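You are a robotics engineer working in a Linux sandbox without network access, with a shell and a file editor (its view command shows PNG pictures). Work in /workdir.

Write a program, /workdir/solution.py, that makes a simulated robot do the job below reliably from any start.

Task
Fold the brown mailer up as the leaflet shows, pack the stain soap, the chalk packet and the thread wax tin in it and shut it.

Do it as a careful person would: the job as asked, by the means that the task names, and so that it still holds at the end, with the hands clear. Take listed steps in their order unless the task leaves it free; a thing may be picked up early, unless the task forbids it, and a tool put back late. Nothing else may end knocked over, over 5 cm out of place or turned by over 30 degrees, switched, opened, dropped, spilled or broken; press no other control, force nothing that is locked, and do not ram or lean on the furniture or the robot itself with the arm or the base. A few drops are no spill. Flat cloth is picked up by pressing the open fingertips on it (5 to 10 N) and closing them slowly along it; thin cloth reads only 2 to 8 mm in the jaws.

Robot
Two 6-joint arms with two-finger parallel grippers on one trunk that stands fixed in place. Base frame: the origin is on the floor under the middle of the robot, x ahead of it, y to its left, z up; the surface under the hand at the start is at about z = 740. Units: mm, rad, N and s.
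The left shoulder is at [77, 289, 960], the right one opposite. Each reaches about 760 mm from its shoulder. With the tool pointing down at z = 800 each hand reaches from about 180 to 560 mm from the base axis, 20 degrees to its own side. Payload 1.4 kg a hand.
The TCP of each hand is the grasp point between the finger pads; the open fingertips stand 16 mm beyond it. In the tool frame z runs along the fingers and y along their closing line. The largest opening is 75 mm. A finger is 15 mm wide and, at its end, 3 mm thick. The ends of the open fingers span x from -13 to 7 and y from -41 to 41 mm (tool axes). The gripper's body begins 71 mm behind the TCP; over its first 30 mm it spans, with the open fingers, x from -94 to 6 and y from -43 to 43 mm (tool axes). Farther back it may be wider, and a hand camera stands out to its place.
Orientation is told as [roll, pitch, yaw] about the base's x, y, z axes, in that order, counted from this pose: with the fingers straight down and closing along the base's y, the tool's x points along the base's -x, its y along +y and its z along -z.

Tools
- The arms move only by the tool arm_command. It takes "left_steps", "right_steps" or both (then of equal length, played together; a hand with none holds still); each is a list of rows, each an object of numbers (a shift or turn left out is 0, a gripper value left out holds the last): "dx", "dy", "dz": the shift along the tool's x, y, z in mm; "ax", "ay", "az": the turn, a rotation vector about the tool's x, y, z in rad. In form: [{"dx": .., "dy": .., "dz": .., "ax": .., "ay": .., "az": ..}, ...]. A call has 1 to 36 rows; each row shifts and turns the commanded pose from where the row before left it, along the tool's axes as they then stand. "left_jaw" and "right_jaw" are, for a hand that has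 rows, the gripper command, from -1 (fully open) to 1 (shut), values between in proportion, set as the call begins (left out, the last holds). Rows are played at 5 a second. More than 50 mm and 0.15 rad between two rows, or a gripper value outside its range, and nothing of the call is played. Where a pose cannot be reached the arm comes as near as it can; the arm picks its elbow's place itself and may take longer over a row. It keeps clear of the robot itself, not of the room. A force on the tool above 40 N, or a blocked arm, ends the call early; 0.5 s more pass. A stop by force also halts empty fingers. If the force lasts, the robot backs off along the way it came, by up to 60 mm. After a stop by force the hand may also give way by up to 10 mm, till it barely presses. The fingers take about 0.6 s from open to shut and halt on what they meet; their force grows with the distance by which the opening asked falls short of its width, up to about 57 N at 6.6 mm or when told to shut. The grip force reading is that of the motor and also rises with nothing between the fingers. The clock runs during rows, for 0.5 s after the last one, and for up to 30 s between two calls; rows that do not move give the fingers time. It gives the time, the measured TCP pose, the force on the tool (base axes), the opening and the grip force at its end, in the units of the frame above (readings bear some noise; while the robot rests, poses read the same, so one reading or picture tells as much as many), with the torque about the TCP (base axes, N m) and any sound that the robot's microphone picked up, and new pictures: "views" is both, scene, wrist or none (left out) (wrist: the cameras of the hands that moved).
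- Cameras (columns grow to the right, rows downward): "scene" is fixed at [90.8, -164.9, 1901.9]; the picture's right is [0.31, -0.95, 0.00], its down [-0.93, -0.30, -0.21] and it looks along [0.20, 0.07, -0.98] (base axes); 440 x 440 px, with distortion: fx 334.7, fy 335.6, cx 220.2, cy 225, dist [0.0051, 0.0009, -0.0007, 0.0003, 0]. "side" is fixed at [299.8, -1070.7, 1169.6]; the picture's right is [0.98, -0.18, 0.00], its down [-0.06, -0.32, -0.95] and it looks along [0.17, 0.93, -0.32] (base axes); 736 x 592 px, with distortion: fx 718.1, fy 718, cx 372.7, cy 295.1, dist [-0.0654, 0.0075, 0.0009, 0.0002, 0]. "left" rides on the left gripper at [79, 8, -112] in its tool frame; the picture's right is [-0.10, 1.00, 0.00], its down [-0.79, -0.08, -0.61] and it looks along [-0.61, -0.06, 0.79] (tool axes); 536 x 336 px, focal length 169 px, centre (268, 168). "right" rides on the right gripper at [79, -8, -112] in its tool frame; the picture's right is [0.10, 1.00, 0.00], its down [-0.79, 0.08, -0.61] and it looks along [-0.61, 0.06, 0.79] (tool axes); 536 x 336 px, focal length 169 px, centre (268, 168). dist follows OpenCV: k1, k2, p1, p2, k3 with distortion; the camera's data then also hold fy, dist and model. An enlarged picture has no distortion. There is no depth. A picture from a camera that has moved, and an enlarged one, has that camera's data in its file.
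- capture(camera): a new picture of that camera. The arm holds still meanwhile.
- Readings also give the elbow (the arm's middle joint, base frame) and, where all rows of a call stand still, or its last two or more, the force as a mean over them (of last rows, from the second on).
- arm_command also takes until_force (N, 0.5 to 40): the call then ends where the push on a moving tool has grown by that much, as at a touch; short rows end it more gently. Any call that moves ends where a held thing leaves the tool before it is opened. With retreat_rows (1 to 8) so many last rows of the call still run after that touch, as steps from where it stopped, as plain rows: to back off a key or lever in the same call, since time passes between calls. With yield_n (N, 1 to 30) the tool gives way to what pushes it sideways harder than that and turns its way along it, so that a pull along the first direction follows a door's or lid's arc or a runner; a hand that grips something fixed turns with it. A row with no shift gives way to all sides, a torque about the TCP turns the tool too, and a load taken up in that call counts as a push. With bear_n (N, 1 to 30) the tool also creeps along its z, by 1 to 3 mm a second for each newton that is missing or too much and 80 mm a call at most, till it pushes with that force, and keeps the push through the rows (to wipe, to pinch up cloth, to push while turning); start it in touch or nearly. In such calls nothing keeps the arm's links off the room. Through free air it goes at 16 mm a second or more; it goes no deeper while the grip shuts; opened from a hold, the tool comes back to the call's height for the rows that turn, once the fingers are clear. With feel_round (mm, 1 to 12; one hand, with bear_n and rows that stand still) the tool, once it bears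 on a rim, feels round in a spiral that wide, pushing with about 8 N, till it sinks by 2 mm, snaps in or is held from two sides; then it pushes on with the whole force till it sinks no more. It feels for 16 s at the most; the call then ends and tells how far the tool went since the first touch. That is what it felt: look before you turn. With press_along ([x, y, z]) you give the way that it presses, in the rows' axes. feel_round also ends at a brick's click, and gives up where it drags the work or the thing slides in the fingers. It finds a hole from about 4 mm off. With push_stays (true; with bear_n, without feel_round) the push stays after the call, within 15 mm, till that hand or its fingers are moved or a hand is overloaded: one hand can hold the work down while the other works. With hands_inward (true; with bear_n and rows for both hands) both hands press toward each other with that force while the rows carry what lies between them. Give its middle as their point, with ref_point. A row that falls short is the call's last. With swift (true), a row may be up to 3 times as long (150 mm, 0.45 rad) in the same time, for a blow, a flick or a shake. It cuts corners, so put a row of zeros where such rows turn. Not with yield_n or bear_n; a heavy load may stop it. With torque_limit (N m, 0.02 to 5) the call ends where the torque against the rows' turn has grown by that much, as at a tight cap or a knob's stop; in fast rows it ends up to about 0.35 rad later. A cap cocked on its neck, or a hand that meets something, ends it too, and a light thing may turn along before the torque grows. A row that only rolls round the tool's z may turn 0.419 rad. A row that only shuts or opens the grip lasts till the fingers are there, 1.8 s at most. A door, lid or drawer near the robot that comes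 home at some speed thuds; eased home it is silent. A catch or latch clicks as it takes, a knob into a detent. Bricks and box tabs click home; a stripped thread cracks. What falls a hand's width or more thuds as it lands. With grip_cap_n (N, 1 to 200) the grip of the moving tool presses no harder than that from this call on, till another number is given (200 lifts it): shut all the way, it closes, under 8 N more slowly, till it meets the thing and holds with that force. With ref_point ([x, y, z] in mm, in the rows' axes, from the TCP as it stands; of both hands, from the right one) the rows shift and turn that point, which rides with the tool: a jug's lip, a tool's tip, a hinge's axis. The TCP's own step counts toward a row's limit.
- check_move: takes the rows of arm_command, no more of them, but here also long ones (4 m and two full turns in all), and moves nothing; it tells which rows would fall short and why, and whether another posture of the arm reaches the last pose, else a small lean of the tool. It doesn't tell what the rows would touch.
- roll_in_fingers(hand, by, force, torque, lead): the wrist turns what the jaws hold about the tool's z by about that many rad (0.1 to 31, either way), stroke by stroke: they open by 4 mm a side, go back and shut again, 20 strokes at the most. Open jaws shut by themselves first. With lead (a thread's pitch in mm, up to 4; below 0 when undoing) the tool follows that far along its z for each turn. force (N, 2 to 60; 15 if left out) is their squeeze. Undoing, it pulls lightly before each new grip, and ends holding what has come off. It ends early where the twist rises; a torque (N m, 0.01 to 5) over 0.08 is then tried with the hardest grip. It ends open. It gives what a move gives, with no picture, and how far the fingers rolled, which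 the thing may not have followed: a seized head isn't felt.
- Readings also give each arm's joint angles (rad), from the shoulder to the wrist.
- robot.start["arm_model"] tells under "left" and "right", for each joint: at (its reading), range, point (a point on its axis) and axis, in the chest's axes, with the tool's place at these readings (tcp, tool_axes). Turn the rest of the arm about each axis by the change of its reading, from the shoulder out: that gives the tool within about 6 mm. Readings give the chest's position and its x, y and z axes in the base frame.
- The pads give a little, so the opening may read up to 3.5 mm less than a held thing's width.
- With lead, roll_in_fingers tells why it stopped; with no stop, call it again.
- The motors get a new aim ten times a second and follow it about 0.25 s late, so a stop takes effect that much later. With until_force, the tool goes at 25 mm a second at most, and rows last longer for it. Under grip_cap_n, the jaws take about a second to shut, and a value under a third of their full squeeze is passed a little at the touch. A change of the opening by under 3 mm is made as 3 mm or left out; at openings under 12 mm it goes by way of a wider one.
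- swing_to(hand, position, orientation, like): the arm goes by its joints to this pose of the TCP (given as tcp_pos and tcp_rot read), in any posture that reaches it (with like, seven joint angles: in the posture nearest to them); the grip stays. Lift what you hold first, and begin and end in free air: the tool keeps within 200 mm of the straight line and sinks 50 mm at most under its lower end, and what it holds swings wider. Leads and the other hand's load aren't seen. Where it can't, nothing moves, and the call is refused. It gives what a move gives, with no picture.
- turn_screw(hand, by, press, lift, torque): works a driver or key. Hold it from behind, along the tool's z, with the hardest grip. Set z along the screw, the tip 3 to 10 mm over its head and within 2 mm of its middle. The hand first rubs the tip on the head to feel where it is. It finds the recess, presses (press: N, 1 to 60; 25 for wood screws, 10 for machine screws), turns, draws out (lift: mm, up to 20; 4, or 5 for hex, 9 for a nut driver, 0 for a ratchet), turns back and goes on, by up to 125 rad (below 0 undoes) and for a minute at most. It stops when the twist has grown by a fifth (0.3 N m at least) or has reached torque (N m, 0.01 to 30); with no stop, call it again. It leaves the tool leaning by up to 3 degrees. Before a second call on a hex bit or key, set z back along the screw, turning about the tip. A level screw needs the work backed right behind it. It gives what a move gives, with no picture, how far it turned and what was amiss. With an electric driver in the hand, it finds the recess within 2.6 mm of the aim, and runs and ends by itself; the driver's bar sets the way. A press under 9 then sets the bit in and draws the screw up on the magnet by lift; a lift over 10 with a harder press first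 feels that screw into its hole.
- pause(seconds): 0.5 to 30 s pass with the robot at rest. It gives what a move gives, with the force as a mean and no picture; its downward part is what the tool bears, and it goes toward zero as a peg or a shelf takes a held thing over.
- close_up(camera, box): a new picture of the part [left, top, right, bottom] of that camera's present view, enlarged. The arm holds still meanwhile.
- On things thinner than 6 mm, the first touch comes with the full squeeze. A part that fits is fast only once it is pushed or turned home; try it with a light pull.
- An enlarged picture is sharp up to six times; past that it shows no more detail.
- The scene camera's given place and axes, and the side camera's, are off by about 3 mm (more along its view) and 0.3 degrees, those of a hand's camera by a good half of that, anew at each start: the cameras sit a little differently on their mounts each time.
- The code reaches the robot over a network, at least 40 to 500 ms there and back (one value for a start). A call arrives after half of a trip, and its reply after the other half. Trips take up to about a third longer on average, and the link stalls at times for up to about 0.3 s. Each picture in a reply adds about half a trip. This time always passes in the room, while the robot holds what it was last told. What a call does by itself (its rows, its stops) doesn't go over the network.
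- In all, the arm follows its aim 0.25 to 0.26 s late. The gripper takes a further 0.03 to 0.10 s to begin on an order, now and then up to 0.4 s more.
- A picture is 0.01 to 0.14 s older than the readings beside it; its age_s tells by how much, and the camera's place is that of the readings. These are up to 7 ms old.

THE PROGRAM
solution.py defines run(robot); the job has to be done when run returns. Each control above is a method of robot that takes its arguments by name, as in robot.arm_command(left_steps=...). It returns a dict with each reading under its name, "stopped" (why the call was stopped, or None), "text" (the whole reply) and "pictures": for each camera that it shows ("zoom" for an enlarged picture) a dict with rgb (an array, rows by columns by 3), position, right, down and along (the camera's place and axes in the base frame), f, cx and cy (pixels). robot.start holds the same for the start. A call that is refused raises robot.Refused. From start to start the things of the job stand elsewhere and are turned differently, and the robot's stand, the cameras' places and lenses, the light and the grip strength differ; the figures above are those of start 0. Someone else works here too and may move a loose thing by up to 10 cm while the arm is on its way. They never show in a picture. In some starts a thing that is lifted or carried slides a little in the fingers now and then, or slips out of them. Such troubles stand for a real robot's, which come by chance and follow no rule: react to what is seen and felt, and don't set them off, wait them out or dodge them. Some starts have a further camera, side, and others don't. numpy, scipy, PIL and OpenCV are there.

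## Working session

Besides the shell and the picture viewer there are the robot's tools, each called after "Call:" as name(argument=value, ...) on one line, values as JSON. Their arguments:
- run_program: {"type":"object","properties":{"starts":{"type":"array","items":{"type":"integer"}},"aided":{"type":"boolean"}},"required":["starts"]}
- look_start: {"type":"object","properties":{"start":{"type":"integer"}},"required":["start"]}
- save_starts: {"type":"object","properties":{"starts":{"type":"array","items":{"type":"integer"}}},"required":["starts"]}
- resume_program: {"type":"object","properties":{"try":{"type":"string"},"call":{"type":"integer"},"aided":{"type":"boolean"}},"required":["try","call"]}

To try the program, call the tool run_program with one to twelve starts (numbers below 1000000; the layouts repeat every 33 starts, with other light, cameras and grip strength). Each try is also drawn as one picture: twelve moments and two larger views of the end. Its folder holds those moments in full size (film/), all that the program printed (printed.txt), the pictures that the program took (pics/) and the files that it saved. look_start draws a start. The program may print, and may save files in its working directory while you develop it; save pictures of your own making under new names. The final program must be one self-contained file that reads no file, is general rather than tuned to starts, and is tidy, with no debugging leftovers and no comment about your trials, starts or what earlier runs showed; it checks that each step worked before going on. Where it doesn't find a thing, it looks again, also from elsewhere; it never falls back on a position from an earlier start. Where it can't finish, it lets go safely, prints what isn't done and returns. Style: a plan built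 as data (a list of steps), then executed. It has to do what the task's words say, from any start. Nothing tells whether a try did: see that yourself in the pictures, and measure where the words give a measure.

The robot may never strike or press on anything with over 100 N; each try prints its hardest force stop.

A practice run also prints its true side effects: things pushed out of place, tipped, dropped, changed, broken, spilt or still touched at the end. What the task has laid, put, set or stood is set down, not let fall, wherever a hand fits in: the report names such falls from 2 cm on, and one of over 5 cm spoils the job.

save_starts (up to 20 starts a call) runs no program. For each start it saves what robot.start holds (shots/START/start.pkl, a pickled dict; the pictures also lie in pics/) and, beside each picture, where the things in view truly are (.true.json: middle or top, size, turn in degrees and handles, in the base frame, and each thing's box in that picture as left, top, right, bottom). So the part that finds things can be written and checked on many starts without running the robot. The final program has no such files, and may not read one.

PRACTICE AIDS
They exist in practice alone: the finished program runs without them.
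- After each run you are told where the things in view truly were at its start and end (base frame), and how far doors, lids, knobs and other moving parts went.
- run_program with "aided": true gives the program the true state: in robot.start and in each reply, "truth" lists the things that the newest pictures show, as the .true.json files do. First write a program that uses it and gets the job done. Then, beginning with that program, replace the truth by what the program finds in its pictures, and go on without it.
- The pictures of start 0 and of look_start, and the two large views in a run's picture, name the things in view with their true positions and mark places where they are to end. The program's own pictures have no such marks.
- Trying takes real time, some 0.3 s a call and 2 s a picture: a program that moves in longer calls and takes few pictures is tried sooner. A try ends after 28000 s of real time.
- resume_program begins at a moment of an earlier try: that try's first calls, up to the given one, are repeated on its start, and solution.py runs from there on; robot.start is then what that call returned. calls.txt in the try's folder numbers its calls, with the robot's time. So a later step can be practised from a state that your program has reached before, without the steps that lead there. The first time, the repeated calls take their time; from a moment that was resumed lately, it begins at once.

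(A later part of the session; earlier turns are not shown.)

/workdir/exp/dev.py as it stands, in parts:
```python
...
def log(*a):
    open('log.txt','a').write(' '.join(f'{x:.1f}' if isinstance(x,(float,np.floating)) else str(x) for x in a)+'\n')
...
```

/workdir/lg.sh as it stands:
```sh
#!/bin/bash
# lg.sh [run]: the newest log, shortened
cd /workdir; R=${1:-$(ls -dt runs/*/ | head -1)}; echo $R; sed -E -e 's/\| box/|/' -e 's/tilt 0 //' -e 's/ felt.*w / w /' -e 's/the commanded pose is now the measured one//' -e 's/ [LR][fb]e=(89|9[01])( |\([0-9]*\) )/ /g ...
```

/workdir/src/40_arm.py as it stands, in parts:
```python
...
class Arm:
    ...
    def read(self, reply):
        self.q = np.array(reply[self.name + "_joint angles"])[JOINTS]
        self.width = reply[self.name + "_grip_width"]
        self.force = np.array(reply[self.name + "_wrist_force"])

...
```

```bash
cd /workdir && cat exp/dev.py; cat exp/all.py; ls runs | grep ^118
```

```text
# ---- development harness
import pickle, base64, zlib, traceback, time as _time
np.set_printoptions(precision=1, suppress=True, linewidth=220)
_SNAP=[0]; TAG=['']
def log(*a):
    open('log.txt','a').write(' '.join(f'{x:.1f}' if isinstance(x,(float,np.floating)) else str(x) for x in a)+'\n')
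class Counted:
    def __init__(s,robot,n=0): s._r=robot; s.n=n; s.start=robot.start; s.Refused=robot.Refused; s.last=robot.start; s.pic=robot.start; s.T={}
    def __getattr__(s,name):
        f=getattr(s._r,name)
        def g(**kw):
            if name=='pause' and HOLDS: where(WORK[0],*HANDS); truth(WORK[0],'hold',side=False)
            r=f(**kw); s.n+=1; s.last=r
            if 'time' in r: s.lastmove=r
            if r.get('pictures'): s.pic=r; s.T.update(things(r))
            extra=[f'{k}: {v}' for k,v in r.items() if not any(w in k for w in ('stops so far','tcp','force','torque','grip_','joint','elbow','chest','time','text','stopped','truth','pictures','taken'))]
            if r.get('stopped'): extra.append(r['stopped'])
            if extra and name!='check_move': log('   note',s.n,extra)
            return r
        return g
SHORT=lambda n:n.replace("brown mailer ","").replace('left ','L').replace('right ','R').replace(' wall','').replace('wall ','').replace('lid wing','wing').replace('front ear','fe').replace('back ear','be').replace(' flap','')
ORDER='floor front back Lfe Rfe Lbe Rbe Louter Ltop Linner Router Rtop Rinner lid Lwing Rwing tuck'.split()
LONG={SHORT(n):n for n in PANELS}
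def angles_of(T):
    A={SHORT(n):t['now'] for n,t in T.items() if 'now' in t}
    m=T.get('brown mailer')
    if m: A['floor']=m['tilt']
    if m and m['tilt']<3:
        P={SHORT(n):t for n,t in T.items()}; frame=on_table(*m['centre'][:2],m['yaw'])
        for wall,k in (('back',1),('front',-1)):
            for e,sx in (('L',-1),('R',1)):
                n=e+wall[0]+'e'
                if wall not in A and n in P:
                    c=frame.inverse()(P[n]['centre']); G=np.arange(0,170,2.)
                    A[wall]=G[np.argmin([np.linalg.norm((panel_poses(Pose(),{wall:g,LONG[n]:A[n]})[LONG[n]]((sx*128.7,k*96.6,1.5))-c)[1:]) for g in G])]
    return A
def snap(tag,rgb):
    cv2.imwrite(f's{_SNAP[0]:03d}_{tag.replace(" ","_")}.jpg',rgb[:,:,::-1]); _SNAP[0]+=1
def report(work,tag,T):
    A=angles_of(T); m=T.get('brown mailer'); out=''
    if m:
        out='box %.0f %.0f %.0f tilt %d'%(*m['centre'][:2],m['yaw'],m['tilt'])
        if work.box: out+=' err %.1f %.1f %.1f'%(*((work.box*work.panel('floor')).p[:2]-m['centre'][:2]),wrap(work.box.yaw-m['yaw']))
    items=[]
    for it in ITEMS:
        if it.name in T and work.box and np.abs(work.box.inverse()(T[it.name]['centre'])[:2]).max()<130:
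            t=T[it.name]; fr=on_table(*m['centre'][:2],m['yaw']) if m else work.box
            items.append('%s(%.0f %.0f %.0f y%.0f t%d)'%(it.name.split()[-1],*fr.inverse()(t['centre']),wrap(t['yaw']-fr.yaw),t['tilt']))
    log(f'[{work.body.robot.n}] {tag}:',' '.join(f'{k}={A[k]:.0f}'+(f'({work.shape[LONG[k]]:.0f})' if abs(A[k]-work.shape[LONG[k]])>3.5 else '') for k in ORDER if k in A and (abs(A[k])>1.5 or work.shape[LONG[k]])),'|',out,*items)
    return A
def things(r): return {t['name']:t for t in r.get('truth',[])}
def side_picture(work,tag,point=None,size=460):
    b=work.body
    if 'side' not in work.sidecam: return {}
    v=View(work.sidecam['side']);m=work.box((0,20,70)) if point is None else point;u=v.project(m);k=size/2*v.focal[0]/v.pose.inverse()(m)[2]
    H,W=v.rgb.shape[:2];k=min(k,H/1.6-1);u=np.clip(u,[k,k*.8],[W-k,H-k*.8])
    r=b.robot.close_up(camera='side',box=[int(u[0]-k),int(u[1]-k*.8),int(u[0]+k),int(u[1]+k*.8)])
    snap(tag,r['pictures']['zoom']['rgb']); return things(r)
def truth(work,tag='',side=True,scene=True):
    T={}
    if scene or 'side' not in work.sidecam: v=work.body.view('scene',work.box(cuboid((-230,-120,0),(230,200,0)))); T=things(work.body.robot.pic); snap(tag,v.rgb)
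    if side: T.update(side_picture(work,tag))
    return report(work,tag,T)
def keep(work,tag,views,T,before=None):
    pickle.dump(dict(tag=tag,views=[dict(png=cv2.imencode('.png',v.rgb)[1],focal=v.focal,centre=v.centre,dist=v.dist,p=v.pose.p,r=v.pose.r) for v in views],before=before,box=work.box and (work.box.p,work.box.yaw),shape=dict(work.shape),truth=T,angles={LONG[k]:v for k,v in angles_of(T).items()}),open(f'look_{work.body.robot.n:04d}.pkl','wb'))
def where(work,*hands,tag=''):
    for h in hands:
        a=work.arms[h];p=a.pose()
        log('   ',tag,h[0],'tip',work.box.inverse()(p.p),'miss',work.box.r.T@(p.p-a.goal.p),'read',-work.box.r.T@a.force,'felt','w',a.width)
_look=Work.look
def strip(views,h=330): return np.hstack([cv2.resize(v.rgb,(v.rgb.shape[1]*h//v.rgb.shape[0],h),interpolation=cv2.INTER_AREA) for v in views])
def look(self,*loose,**k):
    r=self.body.robot; r.T={}; before=(self.box.p,self.box.yaw,dict(self.shape),loose); self.views=[]
    try: return _look(self,*loose,**k)
    finally:
        if self.views:
            T=r.T; snap(TAG[0],strip(self.views))
            if SIDE and self.shape['front']: T.update(side_picture(self,TAG[0]))
            keep(self,TAG[0],self.views,T,before); A=report(self,TAG[0],T)
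            if FEED: self.shape.update({LONG[k]:v for k,v in A.items() if LONG[k] in loose})
Work.look=look
FEED=False
_find=find_item
def find_item(view,item,*a,**k):
    p=_find(view,item,*a,**k); r=WORK[0].body.robot; t=things(r.pic).get(item.name); cam=list(r.pic['pictures'])[0]
    log(f'    [{r.n}] {cam} {item.name}:',None if p is None else '%.0f %.0f %.0f'%(*p.p[:2],p.yaw),'' if not t else 'true %.0f %.0f %.0f y%.0f t%d'%(*t['centre'],t['yaw'],t['tilt']))
    if cam in HANDS: keep(WORK[0],'wrist '+item.name,[view],things(r.pic))
    return p
WORK=[None]
def enc(o):
    if isinstance(o,Item): return ('@item',o.name)
    if isinstance(o,Counted): return None
    if isinstance(o,list) and o and isinstance(o[0],View): return []
    if isinstance(o,TableMap): return ('@obj','TableMap',dict(cell=o.cell,low=o.low))
    if isinstance(o,(Work,Body,Arm,Pose,View,Table)): return ('@obj',type(o).__name__,enc(o.__dict__))
    if isinstance(o,dict): return {enc(k):enc(v) for k,v in o.items()}
    if isinstance(o,(list,tuple)): return type(o)(enc(v) for v in o)
    if isinstance(o,np.ndarray) and o.ndim==3 and o.size>1e5: return ('@zeros',o.shape,str(o.dtype))
    if isinstance(o,np.ndarray) and o.size>5e4: return ('@half',np.minimum(o,255).astype(np.uint8))
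    return o
def dec(o):
    if isinstance(o,tuple) and o and isinstance(o[0],str) and o[0][:1]=='@':
        if o[0]=='@obj': c=globals()[o[1]];x=c.__new__(c);x.__dict__.update(dec(o[2]));return x
        if o[0]=='@zeros': return np.zeros(o[1],o[2])
        if o[0]=='@half': return o[1].astype(float)
        if o[0]=='@item': return next(i for i in ITEMS if i.name==o[1])
    if isinstance(o,dict): return {dec(k):dec(v) for k,v in o.items()}
    if isinstance(o,(list,tuple)): return type(o)(dec(v) for v in o)
    return o
def checkpoint(work,name,nxt):
    pickle.dump((work.body.robot.n,nxt,enc(work)),open(f'ck_{name}.pkl','wb'))
def short_name(entry): return entry[1].__name__+''.join('_'+(a.name.split()[-1] if isinstance(a,Item) else a[0] if isinstance(a,str) else str(len(a))) for a in entry[2])
def steps(work,first,last=None,retry=True):
    names=[short_name(e) for e in PLAN]
    a=names.index(first) if first else 0; b=names.index(last)+1 if last else len(PLAN)
    for i in range(a,b):
        TAG[0]=names[i]
        if getattr(work,'again',0): work.again=False; amiss(work,PLAN[i])
        checkpoint(work,names[i],names[i])
        if retry:
            if not attempt(work,PLAN[i]): log('GAVE UP at',names[i]); return False
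        else: PLAN[i][1](work,*PLAN[i][2])
    checkpoint(work,names[b] if b<len(PLAN) else 'end',names[b] if b<len(PLAN) else None)
    log('END calls',work.body.robot.n); return True
_let_go=Work.let_go
def let_go(self):
    log(f'[{self.body.robot.n}] TROUBLE in',TAG[0],':',traceback.format_exc().strip().split('\n')[-1],'@',[f'{f.name}:{f.lineno}' for f in traceback.extract_tb(sys.exc_info()[2])][1:])
    if self.box: where(self,*HANDS); truth(self,'trouble')
    COUNT[TAG[0]]=COUNT.get(TAG[0],0)+1
    if STOP is True or isinstance(STOP,str) and TAG[0].startswith(STOP) or STOP and STOP==COUNT[TAG[0]]: raise SystemExit
    _let_go(self)
    self.again=True; checkpoint(self,f'{TAG[0]}_{COUNT[TAG[0]]}',TAG[0]); self.again=False
COUNT={}
Work.let_go=let_go
import sys
HOLDS=False; SIDE=False; STOP=False
def run(robot):
    nxt=None
    if STATES:
        t,STATE=min(STATES,key=lambda s:abs(s[0]-robot.start['time'])); assert abs(t-robot.start['time'])<1.5,(t,robot.start['time'])
        n,nxt,e=pickle.loads(zlib.decompress(base64.b64decode(STATE))); work=dec(e); work.body.robot=Counted(robot,n); work.arms=work.body.arms
        work.body.__dict__.setdefault('clicks',0); work.__dict__.setdefault('curled',set()); work.__dict__.setdefault('laden',set()); work.__dict__.setdefault('latched',{h for h in HANDS if work.shape[h+' outer']>80})
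    else:
        work=Work(Counted(robot)); work.sidecam={k:v for k,v in robot.start['pictures'].items() if k=='side'}
    WORK[0]=work
    try: experiment(work,nxt)
    except SystemExit: pass
    except Exception:
        log(traceback.format_exc())
        if work.box: where(work,*HANDS); truth(work,'crash')
TRACE=None; LOC={}
_play=Body.play
def play(self,commands,*a,**k):
    _play(self,commands,*a,**k)
    w=WORK[0]; f=sys._getframe(1)
    while f.f_code.co_name in ('play','drive','move','follow','travel','grip'): f=f.f_back
    if TRACE and w.box and sys._getframe(1).f_code.co_name!='play':
        LOC.clear(); LOC.update(f.f_locals)
        mode=TRACE(f.f_code.co_name,f.f_lineno,self.robot.n)
        if mode: where(w,*commands,tag=f'{self.robot.n} {f.f_code.co_name}:{f.f_lineno}')
        if mode and mode>1: truth(w,f'{f.f_code.co_name}{f.f_lineno}',side=mode>2,scene=mode!=3)
        if mode==5:
            for h in commands: snap('wrist',self.view(h).rgb)
Body.play=play
def line(text,nth=0):
    return [i+1 for i,l in enumerate(SOURCE.split('\n')) if text in l][nth]
def experiment(work,nxt):
    global TRACE,HOLDS
    HOLDS=True
    TRACE=lambda f,l,n: 1 if f in ('curl_flap','roll_side','squeeze','catch','press','hold_side','fold_ear') else 0
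    steps(work,nxt)
118_start0
118_start10
118_start12
118_start13
118_start14
118_start15
118_start16
118_start17
118_start18
118_start19
118_start5
118_start9
```

```bash
cd /workdir && for s in 12 16 19; do echo == $s; grep -n -B14 -A3 "TROUBLE.*force" runs/118_start$s/log.txt | cut -c1-260 | head -60; done
```

```text
== 12
7-    [46] left stain soap: 427 139 68 true 429 141 749 y67 t0
8-    [60] left stain soap: 394 395 16 true 392 392 749 y-164 t0
9-    [62] left chalk packet: 594 303 148 true 594 304 748 y-32 t0
10-    [76] left chalk packet: 517 410 13 true 515 408 748 y13 t0
11-[80] clear_table:  | box 311 -117 -88 tilt 0 err -4.0 0.7 0.3
12-[88] slide_blank:  | box 364 -50 -61 tilt 0 err -3.7 0.7 -0.2
13-[96] slide_blank:  | box 405 -8 -42 tilt 0 err -3.6 0.4 0.2
14-[104] slide_blank:  | box 412 0 -30 tilt 0 err -4.2 0.5 -0.4
15-[113] calibrate_l_5:  | box 412 0 -30 tilt 0 err -4.4 0.5 -0.4
16-[124] calibrate_r_5:  | box 412 0 -30 tilt 0 err -4.4 0.5 -0.4
17-    128 catch:1100 r tip [  40.3 -112.9    8.3] miss [-1.7 -5.2 -3.2] read [-0.3  1.5 -1.6] felt w 56.2
18-    129 catch:1101 r tip [  41.1 -111.2    6. ] miss [-0.9 -3.5  2.5] read [-0.6  1.5 -9. ] felt w 56.2
19-    130 catch:1104 r tip [  40.9 -102.3    5.4] miss [ 0.1  0.4 -0.7] read [ 3.   8.4 -4.5] felt w 56.5
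20-   note 133 ['stopped in row 12 (right hand): the force on the tool passed its limit at 40 N (the readings are from after the stop); the commanded pose is now the measured one']
21:[133] TROUBLE in crease_back : <run_path>.Failed: an arm was stopped in row 12 (right hand): the force on the tool passed its limit at 40 N (the readings are from after the stop) @ ['crease_back:1429', 'move:834', 'drive:804', 'play:2051', 'play:782']
22-     l tip [-23.3  87.2   4.9] miss [0. 0. 0.] read [ 2.9 -1.6 -3.6] felt w 0.0
23-     r tip [  44.1 -103.1   15.9] miss [0. 0. 0.] read [ 0.4 -0.1  1.1] felt w 56.2
24-[135] trouble: floor=4(0) back=4(0) | box 412 0 -30 tilt 4 err -4.4 0.5 -0.4
== 16
1-    [5] zoom stain soap: 260 260 138 true 265 259 749 y139 t0
2-    [5] zoom chalk packet: 447 342 170 true 455 340 748 y-10 t0
3-    [5] zoom thread wax tin: 430 -372 180 true 433 -374 748 y-42 t0
4-[23] calibrate_l_7:  | box 400 20 -94 tilt 0 err -6.0 -1.3 -0.3
5-[41] calibrate_r_7:  | box 400 20 -94 tilt 0 err -6.0 -1.3 -0.4
6-    [43] left stain soap: 261 257 138 true 265 259 749 y139 t0
7-    [57] left stain soap: 363 468 29 true 366 466 749 y-151 t0
8-    [59] left chalk packet: 450 340 170 true 455 340 748 y-10 t0
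9-    [73] left chalk packet: 486 437 18 true 489 435 748 y18 t0
10-[77] clear_table:  | box 400 20 -94 tilt 0 err -6.0 -1.3 -0.3
11-   note 80 ['stopped in row 10 (left hand): the force on the tool passed its limit at 40 N (the readings are from after the stop); the commanded pose is now the measured one']
12:[80] TROUBLE in slide_blank : <run_path>.Failed: an arm was stopped in row 10 (left hand): the force on the tool passed its limit at 40 N (the readings are from after the stop) @ ['slide_blank:1198', 'slide_stroke:1187', 'move:834', 'drive:804', 'play:2051'
13-     l tip [-153.9  -37.8    3.6] miss [0. 0. 0.] read [ 1.7  3.4 -0.4] felt w 0.0
14-     r tip [ 82.5 -55.9   2.4] miss [0. 0. 0.] read [ 3.5 -2.1 -3. ] felt w 0.0
15-[82] trouble:  | box 379 38 -82 tilt 0 err 15.0 -19.3 -12.3
16-[88] slide_blank:  | box 379 38 -82 tilt 0 err -5.5 -0.7 -0.4
17-[96] slide_blank:  | box 402 38 -61 tilt 0 err -6.2 -0.7 -0.3
18-[104] slide_blank:  | box 405 47 -39 tilt 0 err -5.9 -0.9 -0.4
19-[112] slide_blank:  | box 415 45 -32 tilt 0 err -5.4 -0.7 -0.2
20-[121] calibrate_l_5:  | box 415 45 -32 tilt 0 err -5.5 -0.7 -0.2
21-[130] calibrate_r_5:  | box 415 45 -32 tilt 0 err -5.5 -0.7 -0.2
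22-    134 catch:1100 r tip [  43.3 -111.8   10. ] miss [ 1.3 -4.1 -1.4] read [-0.7 -0.1 -2. ] felt w 55.8
23-    135 catch:1101 r tip [  44.  -109.7    3. ] miss [ 2.  -2.  -0.5] read [-2.1 -1.  -9.3] felt w 55.8
24-    136 catch:1104 r tip [  45.2 -102.9    4. ] miss [ 1.5 -0.2  0.9] read [ 2.   9.  -4.4] felt w 56.2
25-   note 139 ['stopped in row 12 (right hand): the force on the tool passed its limit at 40 N (the readings are from after the stop); the commanded pose is now the measured one']
26:[139] TROUBLE in crease_back : <run_path>.Failed: an arm was stopped in row 12 (right hand): the force on the tool passed its limit at 40 N (the readings are from after the stop) @ ['crease_back:1429', 'move:834', 'drive:804', 'play:2051', 'play:782']
27-     l tip [-23.3  87.4   4.5] miss [0. 0. 0.] read [ 0.5 -1.4 -4. ] felt w 0.0
28-     r tip [  46.1 -105.4   15.1] miss [0. 0. 0.] read [-0.6 -2.5 -0.5] felt w 55.6
29-[141] trouble: floor=4(0) back=4(0) | box 416 44 -32 tilt 4 err -6.5 0.3 -0.2
== 19
3-    [5] zoom thread wax tin: 272 -394 180 true 271 -393 748 y34 t0
4-[23] calibrate_l_7:  | box 335 25 -99 tilt 0 err 1.1 -1.9 0.5
5-[41] calibrate_r_7:  | box 335 25 -99 tilt 0 err 1.1 -1.9 0.5
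6-[42] clear_table:  | box 335 25 -99 tilt 0 err 1.2 -1.9 0.5
7-[50] slide_blank:  | box 378 17 -58 tilt 0 err 1.5 -1.7 0.3
8-[58] slide_blank:  | box 397 17 -43 tilt 0 err 1.0 -1.7 0.3
9-[66] slide_blank:  | box 407 17 -34 tilt 0 err 1.4 -2.0 -0.3
10-[74] slide_blank:  | box 410 15 -32 tilt 0 err 1.4 -1.9 -0.4
11-[83] calibrate_l_5:  | box 410 15 -32 tilt 0 err 1.4 -1.9 -0.4
12-[92] calibrate_r_5:  | box 410 15 -32 tilt 0 err 1.4 -1.9 -0.4
13-    96 catch:1100 r tip [  41.  -112.3    9.6] miss [-1.  -4.6 -1.8] read [ 0.1  0.6 -1.9] felt w 55.5
14-    97 catch:1101 r tip [  41.4 -109.8    4.3] miss [-0.6 -2.1  0.9] read [-3.  -1.2 -9.9] felt w 55.5
15-    98 catch:1104 r tip [  41.9 -102.3    4.7] miss [0.7 0.4 0.2] read [ 2.1  9.2 -5.7] felt w 55.9
16-   note 101 ['stopped in row 12 (right hand): the force on the tool passed its limit at 40 N (the readings are from after the stop); the commanded pose is now the measured one']
17:[101] TROUBLE in crease_back : <run_path>.Failed: an arm was stopped in row 12 (right hand): the force on the tool passed its limit at 40 N (the readings are from after the stop) @ ['crease_back:1429', 'move:834', 'drive:804', 'play:2051', 'play:782']
18-     l tip [-23.2  89.    5. ] miss [0. 0. 0.] read [-0.1 -1.9 -3.1] felt w 0.0
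19-     r tip [  46.2 -105.6   14.9] miss [0. 0. 0.] read [-0.3 -1.9  0.1] felt w 55.5
20-[103] trouble: floor=4(0) back=4(0) | box 410 14 -32 tilt 4 err 1.4 -0.9 -0.4
```

```bash
cd /workdir && grep -l "passed its limit" runs/*/log.txt | while read f; do grep -H "TROUBLE.*passed its limit" $f | sed -e 's/<run_path>.Failed: an arm was //' -e 's/the force on the tool passed its limit at//' -e 's/(the readings are from after the stop)//' | cut -c1-200; done | tail -40; ls runs/118_start12 | head -80 | tr '\n' ' '; sed -n 126,136p runs/118_start12/calls.txt | cut -c1-300
```

```text
runs/058_start14/log.txt:[267] TROUBLE in open_lid : stopped: stopped in row 26 (right hand):  42 N ; the commanded pose is now the measured one @ ['open_lid:1358', 'travel:692', 'drive:677', 'play:66
runs/062_start14/log.txt:[337] TROUBLE in roll_side_l : stopped: stopped in row 7 (right hand):  41 N ; the commanded pose is now the measured one @ ['roll_side:1416', 'pinch_front:914', 'move:716', '
runs/077_start0/log.txt:[106] TROUBLE in slide_blank : stopped: stopped in row 5 (right hand):  40 N ; the commanded pose is now the measured one @ ['slide_blank:1132', 'slide_stroke:1121', 'move:783'
runs/077_start2/log.txt:[141] TROUBLE in raise_back : stopped: stopped in row 32 (right hand):  40 N ; the commanded pose is now the measured one @ ['raise_back:1371', 'move:783', 'drive:750', 'play:1
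runs/077_start5/log.txt:[129] TROUBLE in fold_front : stopped: stopped in row 9 (left hand):  40 N ; the commanded pose is now the measured one @ ['fold_front:1336', 'catch:1038', 'move:783', 'drive:7
runs/077_start7/log.txt:[453] TROUBLE in roll_side_r : stopped: stopped in row 3 (right hand):  40 N ; the commanded pose is now the measured one @ ['roll_side:1525', 'follow:789', 'move:783', 'drive:
runs/077_start9/log.txt:[142] TROUBLE in raise_back : stopped: stopped in row 32 (right hand):  40 N ; the commanded pose is now the measured one @ ['raise_back:1371', 'move:783', 'drive:750', 'play:1
runs/084_start7/log.txt:[405] TROUBLE in roll_side_r : stopped in row 3 (right hand):  42 N  @ ['roll_side:1593', 'grip:829', 'play:1938', 'TRACE:1952', 'probe:1971', 'move:817', 'drive:783', 'play:19
runs/087_start7/log.txt:[448] TROUBLE in roll_side_l : stopped in row 5 (right hand):  40 N  @ ['roll_side:1585', 'squeeze:1573', 'move:817', 'drive:783', 'play:1937', 'play:761']
runs/088_start7/log.txt:[404] TROUBLE in roll_side_r : stopped in row 6 (right hand):  40 N  @ ['roll_side:1596', 'move:817', 'drive:783', 'play:1936', 'play:761']
runs/091_start0/log.txt:[97] TROUBLE in slide_blank : stopped in row 9 (right hand):  40 N  @ ['slide_blank:1164', 'slide_stroke:1153', 'move:817', 'drive:783', 'play:1936', 'play:761']
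runs/091_start0/log.txt:[106] TROUBLE in slide_blank : stopped in row 10 (left hand):  40 N  @ ['slide_blank:1164', 'slide_stroke:1153', 'move:817', 'drive:783', 'play:1936', 'play:761']
runs/091_start3/log.txt:[137] TROUBLE in fold_front : stopped in row 9 (right hand):  40 N  @ ['fold_front:1372', 'move:817', 'drive:783', 'play:1936', 'play:761']
runs/091_start9/log.txt:[171] TROUBLE in fold_front : stopped in row 5 (left hand):  40 N  @ ['fold_front:1370', 'move:817', 'drive:783', 'play:1936', 'play:761']
runs/099_start0/log.txt:[102] TROUBLE in slide_blank : stopped in row 10 (right hand):  40 N  @ ['slide_blank:1177', 'slide_stroke:1166', 'move:829', 'drive:799', 'play:1961', 'play:777']
runs/099_start0/log.txt:[118] TROUBLE in slide_blank : stopped in row 6 (right hand):  40 N  @ ['slide_blank:1177', 'slide_stroke:1166', 'move:829', 'drive:799', 'play:1961', 'play:777']
runs/100_start1/log.txt:[171] TROUBLE in slide_blank : stopped in row 6 (right hand):  40 N  @ ['slide_blank:1182', 'slide_stroke:1171', 'move:829', 'drive:799', 'play:1992', 'play:777']
runs/100_start12/log.txt:[92] TROUBLE in slide_blank : stopped in row 5 (right hand):  40 N  @ ['slide_blank:1182', 'slide_stroke:1171', 'move:829', 'drive:799', 'play:1992', 'play:777']
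runs/100_start12/log.txt:[101] TROUBLE in slide_blank : stopped in row 6 (right hand):  40 N  @ ['slide_blank:1182', 'slide_stroke:1171', 'move:829', 'drive:799', 'play:1992', 'play:777']
runs/100_start12/log.txt:[110] TROUBLE in slide_blank : stopped in row 6 (right hand):  40 N  @ ['slide_blank:1182', 'slide_stroke:1171', 'move:829', 'drive:799', 'play:1992', 'play:777']
runs/100_start12/log.txt:[119] TROUBLE in slide_blank : stopped in row 7 (right hand):  40 N  @ ['slide_blank:1182', 'slide_stroke:1171', 'move:829', 'drive:799', 'play:1992', 'play:777']
runs/100_start12/log.txt:[128] TROUBLE in slide_blank : stopped in row 6 (right hand):  40 N  @ ['slide_blank:1182', 'slide_stroke:1171', 'move:829', 'drive:799', 'play:1992', 'play:777']
runs/100_start12/log.txt:[137] TROUBLE in slide_blank : stopped in row 6 (right hand):  40 N  @ ['slide_blank:1182', 'slide_stroke:1171', 'move:829', 'drive:799', 'play:1992', 'play:777']
runs/104_start3/log.txt:[327] TROUBLE in roll_side_r : stopped in row 5 (right hand):  40 N  @ ['roll_side:1628', 'squeeze:1602', 'move:831', 'drive:801', 'play:1979', 'play:779']
runs/104_start7/log.txt:[148] TROUBLE in crease_back : stopped in row 27 (left hand):  40 N  @ ['crease_back:1412', 'move:831', 'drive:801', 'play:1979', 'play:779']
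runs/113_start13/log.txt:[364] TROUBLE in roll_side_r : stopped in row 1 (right hand):  40 N  @ ['roll_side:1663', 'follow:837', 'move:831', 'drive:801', 'play:2022', 'play:779']
runs/113_start13/log.txt:[409] TROUBLE in roll_side_r : stopped in row 3 (right hand):  40 N  @ ['roll_side:1657', 'curl_flap:1610', 'follow:837', 'move:831', 'drive:801', 'play:2022', 'play:779']
runs/118_start12/log.txt:[133] TROUBLE in crease_back : stopped in row 12 (right hand):  40 N  @ ['crease_back:1429', 'move:834', 'drive:804', 'play:2051', 'play:782']
runs/118_start16/log.txt:[80] TROUBLE in slide_blank : stopped in row 10 (left hand):  40 N  @ ['slide_blank:1198', 'slide_stroke:1187', 'move:834', 'drive:804', 'play:2051', 'play:782']
runs/118_start16/log.txt:[139] TROUBLE in crease_back : stopped in row 12 (right hand):  40 N  @ ['crease_back:1429', 'move:834', 'drive:804', 'play:2051', 'play:782']
runs/118_start19/log.txt:[101] TROUBLE in crease_back : stopped in row 12 (right hand):  40 N  @ ['crease_back:1429', 'move:834', 'drive:804', 'play:2051', 'play:782']
calls.txt ck_calibrate_l_5.pkl ck_calibrate_l_7.pkl ck_calibrate_r_5.pkl ck_calibrate_r_7.pkl ck_clear_table.pkl ck_crease_back.pkl ck_crease_back_1.pkl ck_crease_front.pkl ck_end.pkl ck_fold_back.pkl ck_fold_ears_l.pkl ck_fold_ears_l_1.pkl ck_fold_ears_r.pkl ck_fold_ears_r_1.pkl ck_fold_front.pkl ck_fold_wing_l.pkl ck_fold_wing_r.pkl ck_pack_packet.pkl ck_pack_soap.pkl ck_pack_tin.pkl ck_pack_tin_1.pkl ck_roll_side_l.pkl ck_roll_side_l_1.pkl ck_roll_side_r.pkl ck_shut_lid_r.pkl ck_slide_blank.pkl ck_survey.pkl film film.png log.txt look_0023.pkl look_0041.pkl look_0043.pkl look_0046.pkl look_0060.pkl look_0062.pkl look_0076.pkl look_0080.pkl look_0088.pkl look_0096.pkl look_0104.pkl look_0113.pkl look_0124.pkl look_0145.pkl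 look_0165.pkl look_0183.pkl look_0209.pkl look_0230.pkl look_0248.pkl look_0304.pkl look_0309.pkl look_0334.pkl look_0390.pkl look_0395.pkl look_0421.pkl look_0478.pkl look_0535.pkl look_0537.pkl look_0559.pkl look_0564.pkl look_0566.pkl look_0588.pkl look_0593.pkl look_0595.pkl look_0608.pkl look_0611.pkl look_0633.pkl look_0638.pkl look_0677.pkl look_0716.pkl look_0766.pkl pics printed.txt s000_calibrate_l_7.jpg s001_calibrate_r_7.jpg s002_clear_table.jpg s003_slide_blank.jpg s004_slide_blank.jpg s005_slide_blank.jpg 126 241.6 s arm_command
127 245.4 s arm_command
128 247.5 s arm_command
129 249.2 s arm_command
130 251.8 s arm_command
131 256.1 s arm_command
132 258.9 s arm_command
133 262.2 s arm_command
134 262.4 s close_up
135 262.6 s close_up
136 264.8 s arm_command
```

```bash
cd /workdir && for s in 13 0 12; do echo == $s; grep -B8 -A6 "TROUBLE.*end of its reach" runs/118_start$s/log.txt | cut -c1-260 | head -40; done
```

```text
== 13
   note 424 ["right hand out of reach, approached as far as the arm can: row 1 (row 1: the arm can't take that pose from this posture; short by 0.0 mm and 0.07 rad)"]
    424 press:1658 r tip [93.6 23.1 31.9] miss [1.4 2.3 4.3] read [ 1.3 -0.  -0.6] felt w 9.9
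   note 425 ['heard: click, click']
    425 press:1659 r tip [91.9 20.5 19.8] miss [-8.1  3.8  3.3] read [ -2.3   9.5 -28.5] felt w 9.9
    426 roll_side:1688 r tip [93.1 23.5 25.7] miss [-6.9  6.7  9.3] read [ -0.8   5.8 -11.1] felt w 9.9
    427 roll_side:1690 l tip [-191.4  -12.3  133.4] miss [-1.4  7.7  3.4] read [-1.2 -2.4  0.7] felt w 0.0
    428 roll_side:1693 r tip [89.4 23.1 20.4] miss [-10.6   6.3   3.9] read [ -1.7   9.1 -29.8] felt w 14.1
   note 431 ["right hand out of reach, approached as far as the arm can: row 6 (row 6: the arm would meet the robot's body; short by 6.0 mm and 0.0 rad)"]
[431] TROUBLE in roll_side_r : <run_path>.Failed: the right hand has come to the end of its reach @ ['roll_side:1701', 'withdraw:1079', 'move:834', 'drive:804', 'play:2051', 'play:790']
     l tip [-190.5  -19.5  130.2] miss [-0.5  0.5  0.2] read [-1.7 -1.9  0.2] felt w 0.0
     r tip [ 99.7 -33.5  80. ] miss [-0.6 -0.5  0.2] read [ 2.4 -3.   1. ] felt w 44.2
[433] trouble: front=88 back=88 Lfe=93 Rfe=90(96) Rbe=90 Router=90(50) Rtop=88(30) Rinner=92(45) | box 388 -6 -84 tilt 0 err 0.6 5.4 -4.7
   note 437 ["right hand out of reach, approached as far as the arm can: row 3 (row 3: the arm would meet the robot's body; short by 27.0 mm and 0.035 rad)"]
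[443] roll_side_r: front=88 Lfe=93 Rfe=90 Router=90 Rtop=88 Rinner=92 | box 388 -6 -84 tilt 0 err 5.7 3.4 0.8
    450 curl_flap:1619 l tip [-251.9  -13.1   72.8] miss [-1.6 -5.1 -0.7] read [ 1.1 -0.4 -2.1] felt w 40.0
== 0
    493 squeeze:1652 l tip [-98.4  23.5  30.8] miss [0.1 8.5 7.8] read [ 0.3  2.2 -8.4] felt w 8.4
    494 squeeze:1655 l tip [-99.2  23.6  30.6] miss [-0.8  0.1 -0.2] read [-1.2 -0.4 -8.3] felt w 8.4
    498 press:1658 l tip [-101.6   19.7   27.2] miss [-3.2 -3.8 -3.6] read [-0.9 -0.1 -3.2] felt w 9.5
   note 499 ['heard: click, click']
    499 press:1659 l tip [-100.1   19.5   19.1] miss [-0.1  2.7  2.6] read [  0.7   1.3 -22.4] felt w 9.5
    500 roll_side:1688 l tip [-101.    20.    20.5] miss [-1.   3.3  4. ] read [ 1.   2.1 -4.6] felt w 9.5
    501 roll_side:1693 l tip [-101.4   18.3   17.5] miss [-1.4  1.6  1. ] read [  0.5   1.3 -24.4] felt w 13.7
   note 504 ["left hand out of reach, approached as far as the arm can: row 6 (row 6: the arm would meet the robot's body; short by 13.0 mm and 0.0 rad)"]
[504] TROUBLE in roll_side_l : <run_path>.Failed: the left hand has come to the end of its reach @ ['roll_side:1701', 'withdraw:1079', 'move:834', 'drive:804', 'play:2051', 'play:790']
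     l tip [-97.  -25.3  76.3] miss [-0.4  0.9 -0.3] read [-1.9 -2.9  2.9] felt w 43.7
     r tip [ 79.4 -66.2 109. ] miss [-3.   0.4 -1.7] read [0.8 0.6 1.9] felt w 44.1
[506] trouble: front=89 back=90 Lfe=90 Rfe=90 Lbe=90(96) Louter=90(50) Ltop=91(30) Linner=88(45) Router=90 Rtop=90 Rinner=89 | box 370 -6 -87 tilt 0 err 4.1 -4.6 1.2
[518] roll_side_l: front=90 Lfe=90 Rfe=90 Louter=90 Ltop=91 Linner=88 Router=90 Rtop=90 Rinner=89 | box 370 -6 -87 tilt 0 err -1.7 4.2 -0.6
    [520] left stain soap: 397 409 17 true 396 405 749 y17 t0
    [542] left stain soap: 370 51 1 true 368 48 752 y2 t0
== 12
    511 squeeze:1651 l tip [-92.   21.   30.1] miss [-0.   6.   3.1] read [ 3.6  1.3 -0.2] felt w 28.4
    512 squeeze:1652 l tip [-98.3  21.8  31. ] miss [0.2 6.8 8. ] read [-0.4  2.2 -6.6] felt w 8.6
    513 squeeze:1655 l tip [-99.2  22.1  30.6] miss [-0.9  0.3 -0.4] read [-0.8 -1.6 -0.8] felt w 8.6
    517 press:1658 l tip [-100.2   20.5   29.5] miss [-1.9 -1.3 -1.4] read [-1.6 -2.6 -0.4] felt w 10.4
   note 518 ['heard: click, click', 'stopped in row 8 (left hand): the held thing left the tool; the commanded pose is now the measured one']
    519 press:1659 l tip [-97.5  14.3  15.4] miss [ 2.5 -2.4 -1. ] read [ -0.2   2.7 -23.6] felt w 9.7
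    520 roll_side:1688 l tip [-100.1   17.6   19. ] miss [-0.1  0.9  2.5] read [ 1.6  2.4 -8.5] felt w 9.7
   note 521 ["left hand out of reach, approached as far as the arm can: row 7 (row 7: the arm would meet the robot's body; short by 3.0 mm and 0.017 rad)"]
[521] TROUBLE in roll_side_l : <run_path>.Failed: the left hand has come to the end of its reach @ ['roll_side:1693', 'move:834', 'drive:804', 'play:2051', 'play:790']
     l tip [-96.6  13.9  14.9] miss [4.2 3.  4. ] read [ -0.5   1.5 -24.3] felt w 13.7
     r tip [ 77.9 -67.  110.7] miss [-4.5 -0.4  0.1] read [-0.2  3.2  2.3] felt w 43.9
[523] trouble: front=88 back=89 Lfe=90 Rfe=90 Lbe=90(94) Louter=90(50) Ltop=92(30) Linner=89(45) Router=90 Rtop=90 Rinner=89 | box 384 -5 -85 tilt 1 err -6.1 -1.1 1.2
   note 526 ["left hand out of reach, approached as far as the arm can: row 5 (row 5: the arm would meet the robot's body; short by 23.0 mm and 0.0 rad)"]
[535] roll_side_l: front=88 Lfe=90 Rfe=90 Louter=90 Ltop=91 Linner=88 Router=90 Rtop=90 Rinner=89 | box 381 3 -85 tilt 0 err -4.2 0.8 0.4
    [537] left stain soap: 389 392 16 true 392 392 749 y-164 t0
```

```bash
cd /workdir && for s in 13 9 0 5 12 15 19 18 14 16; do echo == $s; NOITEM=1 N=999 ./lg.sh runs/118_start$s | awk '/fold_back:/{p=1} /roll_side_r:/{p=0} p' | grep -E "^\[" | grep -E "hold|fold_ears" | sed -e 's/| box.*//' -e 's/|.*//' -e 's/ lid=.*//' -e 's/ @.*//' | cut -c1-130; done
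```

```text
== 13
[225] fold_ears_r: floor=0 front=82(68) 
[248] hold: floor=0 front=82(68) back=75(82) Lbe=-12 Rbe=149(-9) 
[271] hold: floor=0 front=74(68) back=75(82) Rfe=161(0) Lbe=-12 
[281] fold_ears_r: floor=0 front=76(71) back=76 Lfe=-1 Rfe=96 
[305] hold: floor=0 front=72 back=72 Lfe=-1 Rfe=96 Lbe=160(-11) 
[328] hold: floor=0 front=76(71) back=72 Lfe=151(-1) Rfe=96 Lbe=96(89) 
[338] fold_ears_l: front=72 back=74 Lfe=72 Rfe=96 Lbe=96 
[338] TROUBLE in fold_ears_l : <run_path>.Failed: the left front ear stands at 75 degrees
[343] fold_ears_l: front=72 back=74 Lfe=72 Rfe=96 Lbe=96 
[359] hold: front=72 back=72 Lfe=155(74) Rfe=96 Lbe=96 
[369] fold_ears_l: front=72 back=74 Lfe=93 Rfe=96 Lbe=96 
== 9
[233] fold_ears_r: floor=0 front=86 Lfe=-1 Rfe=-1 
[256] hold: floor=0 front=82 back=72(78) Lfe=-1 Rfe=-1 Lbe=-8 Rbe=150(-5) 
[279] hold: floor=0 front=78(84) back=67(78) Lfe=-1 Rfe=156(-2) Lbe=-8 
[289] fold_ears_r: floor=0(4) front=72(59) back=68(73) Lfe=-1 Rfe=74 
[312] hold: floor=0(4) front=72(59) back=70 Lfe=-1 Rfe=74 Lbe=155(-8) 
[335] hold: floor=0(4) front=72(59) back=69(73) Lfe=150(-2) Rfe=74 Lbe=92 Rbe=88 
[345] fold_ears_l: floor=0 front=68 back=70 Lfe=72 Rfe=74 Lbe=92 
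[345] TROUBLE in fold_ears_l : <run_path>.Failed: the left front ear stands at 72 degrees
[350] fold_ears_l: floor=0 front=68 back=70 Lfe=72 Rfe=74 Lbe=92 
[366] hold: floor=0 front=68 back=69 Lfe=152(72) Rfe=74 Lbe=92 Rbe=88 
[376] fold_ears_l: front=68 back=70 Rfe=74 Lbe=92 
== 0
[254] fold_ears_r: front=84 Lfe=-5 Rfe=-5 
[277] hold: front=86 back=74(82) Lfe=-5 Rfe=-5 Lbe=-9 Rbe=155(-6) 
[300] hold: front=79(84) back=71(82) Lfe=-5 Rfe=149(-4) Lbe=-9 Rbe=92 
[310] fold_ears_r: front=80 back=72 Lfe=-5 Rfe=88 Rbe=92 
[333] hold: front=78 back=70 Lfe=-5 Rfe=88 Lbe=161(-8) Rbe=92 
[356] hold: front=78 back=70 Lfe=151(-4) Rfe=88 Lbe=96(89) Rbe=92 
[366] fold_ears_l: front=76 back=70 Lfe=72 Rfe=88 Lbe=96 Rbe=92 
[366] TROUBLE in fold_ears_l : <run_path>.Failed: the left front ear stands at 74 degrees
[371] fold_ears_l: front=76 back=70 Lfe=72 Rfe=88 Lbe=96 Rbe=92 
[387] hold: front=74 back=70 Lfe=154(73) Rfe=88 Lbe=96 Rbe=92 
[397] fold_ears_l: front=74 back=70 Lfe=92 Rfe=88 Lbe=96 Rbe=92 
== 5
[286] fold_ears_r: front=82 Lfe=-1 Rfe=-1 
[309] hold: front=84 back=74(82) Lfe=-1 Rfe=-1 Lbe=-9(-5) Rbe=147(-4) 
[332] hold: front=77(84) back=74(82) Lfe=-1 Rfe=150(-2) Lbe=-9(-5) Rbe=88 
[342] fold_ears_r: front=76 back=74 Lfe=-1 Rbe=88 
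[365] hold: front=76 back=72 Lfe=-1 Lbe=160(-7) Rbe=88 
[388] hold: front=77 back=71(75) Lfe=150(0) Lbe=95(89) Rbe=88 
[398] fold_ears_l: front=74 back=72 Lfe=72 Lbe=95 Rbe=88 
[398] TROUBLE in fold_ears_l : <run_path>.Failed: the left front ear stands at 72 degrees
[403] fold_ears_l: front=74 back=72 Lfe=72 Lbe=95 Rbe=88 
[419] hold: front=73 back=71 Lfe=149(72) Lbe=95 Rbe=88 
[429] fold_ears_l: front=74 back=72 Lbe=95 Rbe=88 
== 12
[248] fold_ears_r: floor=0 front=86 Lfe=-8 Rfe=-8 
[271] hold: floor=0 front=84(89) back=73(80) Lfe=-8 Rfe=-8 Lbe=-9 Rbe=157(-6) 
[294] hold: floor=0 front=83(89) back=70(80) Lfe=-8 Rfe=128(-8) Lbe=-9 Rbe=93(89) 
[304] fold_ears_r: floor=0 front=80 back=70 Lfe=-8 Rfe=75 Rbe=93 
[304] TROUBLE in fold_ears_r : <run_path>.Failed: the right front ear stands at 74 degrees
[309] fold_ears_r: floor=0 front=80 back=70 Lfe=-8 Rfe=75 Rbe=93 
[324] hold: floor=0 front=79 back=70 Lfe=-8 Rfe=151(75) Lbe=-9 Rbe=93 
[334] fold_ears_r: floor=0 front=80 back=70 Lfe=-8 Rbe=93 
[357] hold: floor=0 front=76 back=70 Lfe=-8 Lbe=156(-6) Rbe=93 
[380] hold: floor=0 front=78 back=70 Lfe=153(-8) Lbe=93(89) Rbe=93 
[390] fold_ears_l: floor=0 front=74 back=70 Lfe=73 Lbe=93 Rbe=93 
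[390] TROUBLE in fold_ears_l : <run_path>.Failed: the left front ear stands at 74 degrees
[395] fold_ears_l: floor=0 front=74 back=70 Lfe=73 Lbe=93 Rbe=93 
[411] hold: floor=0 front=73 back=70 Lfe=153(74) Lbe=93 Rbe=93 
[421] fold_ears_l: floor=0 front=74 back=70 Lfe=92 Lbe=93 
== 15
[247] fold_ears_r: front=84 Lfe=-1 Rfe=-1 
[270] hold: front=84 back=72(78) Lfe=-1 Rfe=-1 Lbe=-7 Rbe=151(-4) 
[293] hold: front=78(84) back=66(78) Lfe=-1 Rfe=153(-0) Lbe=-7 
[303] fold_ears_r: front=78 back=66 Lfe=-1 
[326] hold: front=78 back=67 Lfe=-1 Lbe=157(-7) 
[349] hold: front=77 back=67 Lfe=154(-2) Lbe=93(89) 
[359] fold_ears_l: front=74 back=68 Lfe=73 Lbe=93 
[359] TROUBLE in fold_ears_l : <run_path>.Failed: the left front ear stands at 75 degrees
[364] fold_ears_l: front=74 back=68 Lfe=73 Lbe=93 
[380] hold: front=74 back=67 Lfe=156(74) Lbe=93 
[390] fold_ears_l: front=74 back=68 Lfe=94 Lbe=93 
== 19
[216] fold_ears_r: floor=0 front=84 Lfe=-1 Rfe=-1 
[240] hold: floor=0 front=84 back=74(83) Lfe=-1 Rfe=-1 Lbe=-11 Rbe=158(-10) 
[263] hold: floor=0 front=80(86) back=70(83) Lfe=-1 Rfe=144(-2) Lbe=-11 Rbe=95(89) 
[273] fold_ears_r: floor=0 front=80 back=70 Lfe=-1 Rfe=85 Rbe=95 
[296] hold: floor=0 front=80 back=68 Rfe=85 Lbe=162(-9) Rbe=94 
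[319] hold: floor=0 front=79 back=68 Lfe=152(-2) Rfe=85 Lbe=97(89) Rbe=94 
[329] fold_ears_l: floor=0 front=72 back=68 Lfe=73 Rfe=85 Lbe=97 
[329] TROUBLE in fold_ears_l : <run_path>.Failed: the left front ear stands at 73 degrees
[334] fold_ears_l: floor=0 front=72 back=68 Lfe=73 Rfe=85 Lbe=97 
[350] hold: floor=0 front=73 back=68 Lfe=153(73) Rfe=84 Lbe=97 Rbe=94 
[360] fold_ears_l: floor=0 front=74(70) back=68 Lfe=92 Rfe=84 Lbe=97 
== 18
[218] fold_ears_r: front=86 Lfe=-4 Rfe=-4 
[241] hold: front=84 back=72(79) Lfe=-4 Rfe=-4 Lbe=-9 Rbe=157(-6) 
[264] hold: front=78(82) back=71(79) Lfe=-4 Rfe=152(-4) Lbe=-9 Rbe=93(89) 
[274] fold_ears_r: front=76 back=72 Lfe=-4 Rfe=72 Rbe=93 
[274] TROUBLE in fold_ears_r : <run_path>.Failed: the right front ear stands at 72 degrees
[279] fold_ears_r: front=76(72) back=72 Lfe=-4(-0) Rfe=72 Rbe=93 
[295] hold: front=75 back=71 Lfe=-4(-0) Rfe=154(74) Lbe=-9 Rbe=93 
[305] fold_ears_r: front=76 back=72 Lfe=-4 Rfe=93 Rbe=93 
[328] hold: front=76 back=70 Lfe=-4 Rfe=93 Lbe=156(-6) Rbe=93 
[351] hold: front=78 back=70 Lfe=151(-6) Rfe=93 Lbe=93(89) Rbe=93 
[361] fold_ears_l: front=78 back=72 Rfe=93 Lbe=93 Rbe=93 
== 14
[208] fold_ears_r: floor=0 front=82 Lfe=-1 Rfe=-1 
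[231] hold: floor=0 front=84 back=73(82) Lfe=-1 Rfe=-1 Lbe=-6 Rbe=158(-6) 
[254] hold: floor=0 front=79(84) back=70(82) Lfe=-1 Rfe=151(-2) Lbe=-6 Rbe=94(89) 
[264] fold_ears_r: floor=0 front=72 back=70 Lfe=-1 Rfe=72(76) Rbe=94 
[287] hold: floor=0 front=74(70) back=66 Rfe=72(76) Lbe=163(-5) Rbe=94
[310] hold: floor=0 front=77(70) back=66 Lfe=151(0) Rfe=72(76) Lbe=97(89) Rbe=94 
[320] fold_ears_l: floor=0 front=78 back=68 Rfe=72 Rbe=94 
[336] hold: floor=0 front=77 back=66 Rfe=154(74) Lbe=97 Rbe=94 
== 16
[254] fold_ears_r: floor=0 front=82 Lfe=-1 Rfe=-1 
[277] hold: floor=0 front=84 back=72(80) Lfe=-1 Rfe=-1 Lbe=-9 Rbe=156(-6) 
[300] hold: floor=0 front=79(85) back=69(80) Lfe=-1 Rfe=150(-2) Lbe=-9 Rbe=92 
[310] fold_ears_r: floor=0 front=78 back=70 Lfe=-1 Rbe=92 
[333] hold: floor=0 front=80 back=69 Lfe=-1 Lbe=155(-6) Rbe=92 
[356] hold: floor=0 front=79 back=69 Lfe=153(-2) Lbe=92 Rbe=92 
[366] fold_ears_l: front=80 back=70 Rfe=89(93) Rbe=92 
```

```bash
cd /workdir && cat > tools/ear.py <<'E'
import re,glob,sys,numpy as np
for f in sorted(glob.glob(f'runs/{sys.argv[1]}_*/log.txt')):
    L=open(f).read().split('\n')
    for i,l in enumerate(L):
        m=re.search(r'hold:.* ([LR])fe=(1\d\d)',l)
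        if m:
            h=m[1].lower(); s=1 if h=='r' else -1
            t=[x for x in L[i-2:i] if f' {h} tip' in x][0]
            p=np.array(re.search(r'tip \[([^\]]*)\]',t)[1].split(),float); miss=re.search(r'miss \[([^\]]*)\]',t)[1]
            nxt=next(x for x in L[i+1:] if x.startswith('[') and 'hold' not in x)
            r=re.search(m[1]+r'fe=(\d+)',nxt); err=re.search(r'err (.*)',l)
            print(f.split('/')[1],h,'bent',m[2],'rest',r and r[1],'tip',p,'radius %.1f'%np.hypot(p[0]*s-103.3,p[1]+61.5),'miss',miss,'err',err and err[1])
E
python3 tools/ear.py 118
```

```text
118_start0 r bent 149 rest 88 tip [ 62.9 -36.7  18.1] radius 47.4 miss -0.1 -3.5 -0.5 err 1.9 6.2 0.7
118_start0 l bent 151 rest 72 tip [-64.7 -40.4  20.1] radius 44.0 miss -1.7 -5.6 -0.8 err 2.1 0.8 -1.4
118_start0 l bent 154 rest 92 tip [-64.3 -41.   21.9] radius 44.1 miss -1.2 -4.5 -1.4 err -0.8 3.9 -0.2
118_start10 r bent 151 rest 89 tip [ 64.  -37.8  16.2] radius 45.9 miss  1.  -4.8 -1.  err 3.8 -1.8 1.2
118_start10 l bent 156 rest 92 tip [-63.6 -40.1  18.5] radius 45.1 miss -0.6 -5.9 -1.8 err 0.5 -5.8 0.5
118_start12 r bent 128 rest 75 tip [ 72.5 -17.7  14.8] radius 53.5 miss  9.4 14.7  3.7 err -0.9 2.0 1.0
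118_start12 r bent 151 rest 90 tip [ 62.7 -36.5  20.6] radius 47.7 miss -0.3 -2.5 -0.5 err -4.1 0.8 -0.1
118_start12 l bent 153 rest 73 tip [-64.8 -39.7  20.2] radius 44.2 miss -1.8 -4.8  0.1 err -3.1 -3.0 -1.1
118_start12 l bent 153 rest 92 tip [-63.9 -40.2  20.3] radius 44.8 miss -0.9 -3.1 -0.4 err -4.1 -0.0 -0.4
118_start13 r bent 161 rest 96 tip [ 63.8 -47.8  21.5] radius 41.8 miss  0.8 -8.7 -2.3 err 5.6 3.8 0.2
118_start13 l bent 151 rest 72 tip [-64.1 -42.7  22.2] radius 43.5 miss -1.1 -4.6 -0.5 err 9.2 1.2 -1.2
118_start13 l bent 155 rest 93 tip [-64.8 -43.8  21.8] radius 42.4 miss -1.8 -6.7 -2.1 err 4.7 3.1 0.3
118_start14 r bent 151 rest 72 tip [ 64.  -38.7  17.7] radius 45.4 miss  1.  -5.7 -1.7 err -0.7 3.0 1.4
118_start14 l bent 151 rest 90 tip [-63.6 -41.9  23.7] radius 44.3 miss -0.6 -3.6 -0.4 err 0.8 -3.6 -1.8
118_start14 r bent 154 rest 90 tip [ 64.5 -39.4  18.7] radius 44.7 miss  1.5 -4.  -2.1 err -2.9 0.0 -0.2
118_start15 r bent 153 rest 91 tip [ 63.  -38.9  16.6] radius 46.2 miss -0.1 -5.8 -2.  err -5.9 6.2 0.7
118_start15 l bent 154 rest 73 tip [-64.  -42.8  19.5] radius 43.5 miss -0.9 -7.9 -1.7 err -4.7 2.3 -0.6
118_start15 l bent 156 rest 94 tip [-64.4 -42.6  20.8] radius 43.2 miss -1.3 -5.9 -2.7 err -7.2 4.4 0.4
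118_start16 r bent 150 rest 89 tip [ 63.1 -37.3  16.2] radius 46.9 miss  0.1 -4.4 -1.1 err -2.8 1.7 1.4
118_start16 l bent 153 rest 91 tip [-64.1 -37.7  17.8] radius 45.9 miss -1.1 -2.8 -0.2 err -4.4 -2.9 -0.6
118_start17 r bent 154 rest 91 tip [ 63.1 -45.   25.8] radius 43.5 miss  0.1 -4.1 -0.5 err -3.0 4.6 0.8
118_start17 l bent 152 rest 90 tip [-63.3 -44.7  26.8] radius 43.4 miss -0.3 -4.9 -0.8 err -0.5 0.3 -0.7
118_start18 r bent 152 rest 72 tip [ 63.8 -41.   17.9] radius 44.5 miss  0.7 -7.4 -1.4 err 6.4 6.2 0.6
118_start18 r bent 154 rest 93 tip [ 64.9 -42.7  22.1] radius 42.8 miss  1.8 -5.2 -2.2 err 3.7 3.7 -0.6
118_start18 l bent 151 rest 89 tip [-62.7 -40.1  21.9] radius 45.9 miss  0.3 -3.9 -0.9 err 5.8 1.2 -0.7
118_start19 r bent 144 rest 85 tip [ 65.8 -31.4  16.5] radius 48.1 miss  2.8  1.3 -0.3 err 4.5 1.4 1.4
118_start19 l bent 152 rest 73 tip [-63.6 -40.3  18.1] radius 45.0 miss -0.6 -6.1 -1.1 err 3.7 -5.6 -0.8
118_start19 l bent 153 rest 92 tip [-65.  -41.6  23. ] radius 43.2 miss -1.9 -4.5 -2.  err 0.8 -2.8 -0.5
118_start5 r bent 150 rest 89 tip [ 63.9 -36.4  18.4] radius 46.7 miss  0.8 -3.1 -0.4 err -5.6 2.4 0.2
118_start5 l bent 150 rest 72 tip [-63.6 -40.8  22.1] radius 44.8 miss -0.5 -4.6 -0.7 err -3.1 -0.7 -1.1
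118_start5 l bent 149 rest 89 tip [-63.3 -37.9  25. ] radius 46.4 miss -0.2 -0.4  0.7 err -5.9 0.9 0.0
118_start9 r bent 156 rest 74 tip [ 63.2 -40.7  15.9] radius 45.2 miss  0.2 -7.4 -1.8 err -7.7 1.9 0.4
118_start9 l bent 150 rest 72 tip [-62.7 -44.7  36. ] radius 43.9 miss  0.4 -4.2 -1.1 err -5.7 -1.1 -0.8
118_start9 l bent 152 rest 91 tip [-63.9 -43.3  25.4] radius 43.4 miss -0.9 -5.  -1.8 err -8.3 0.3 0.2
```

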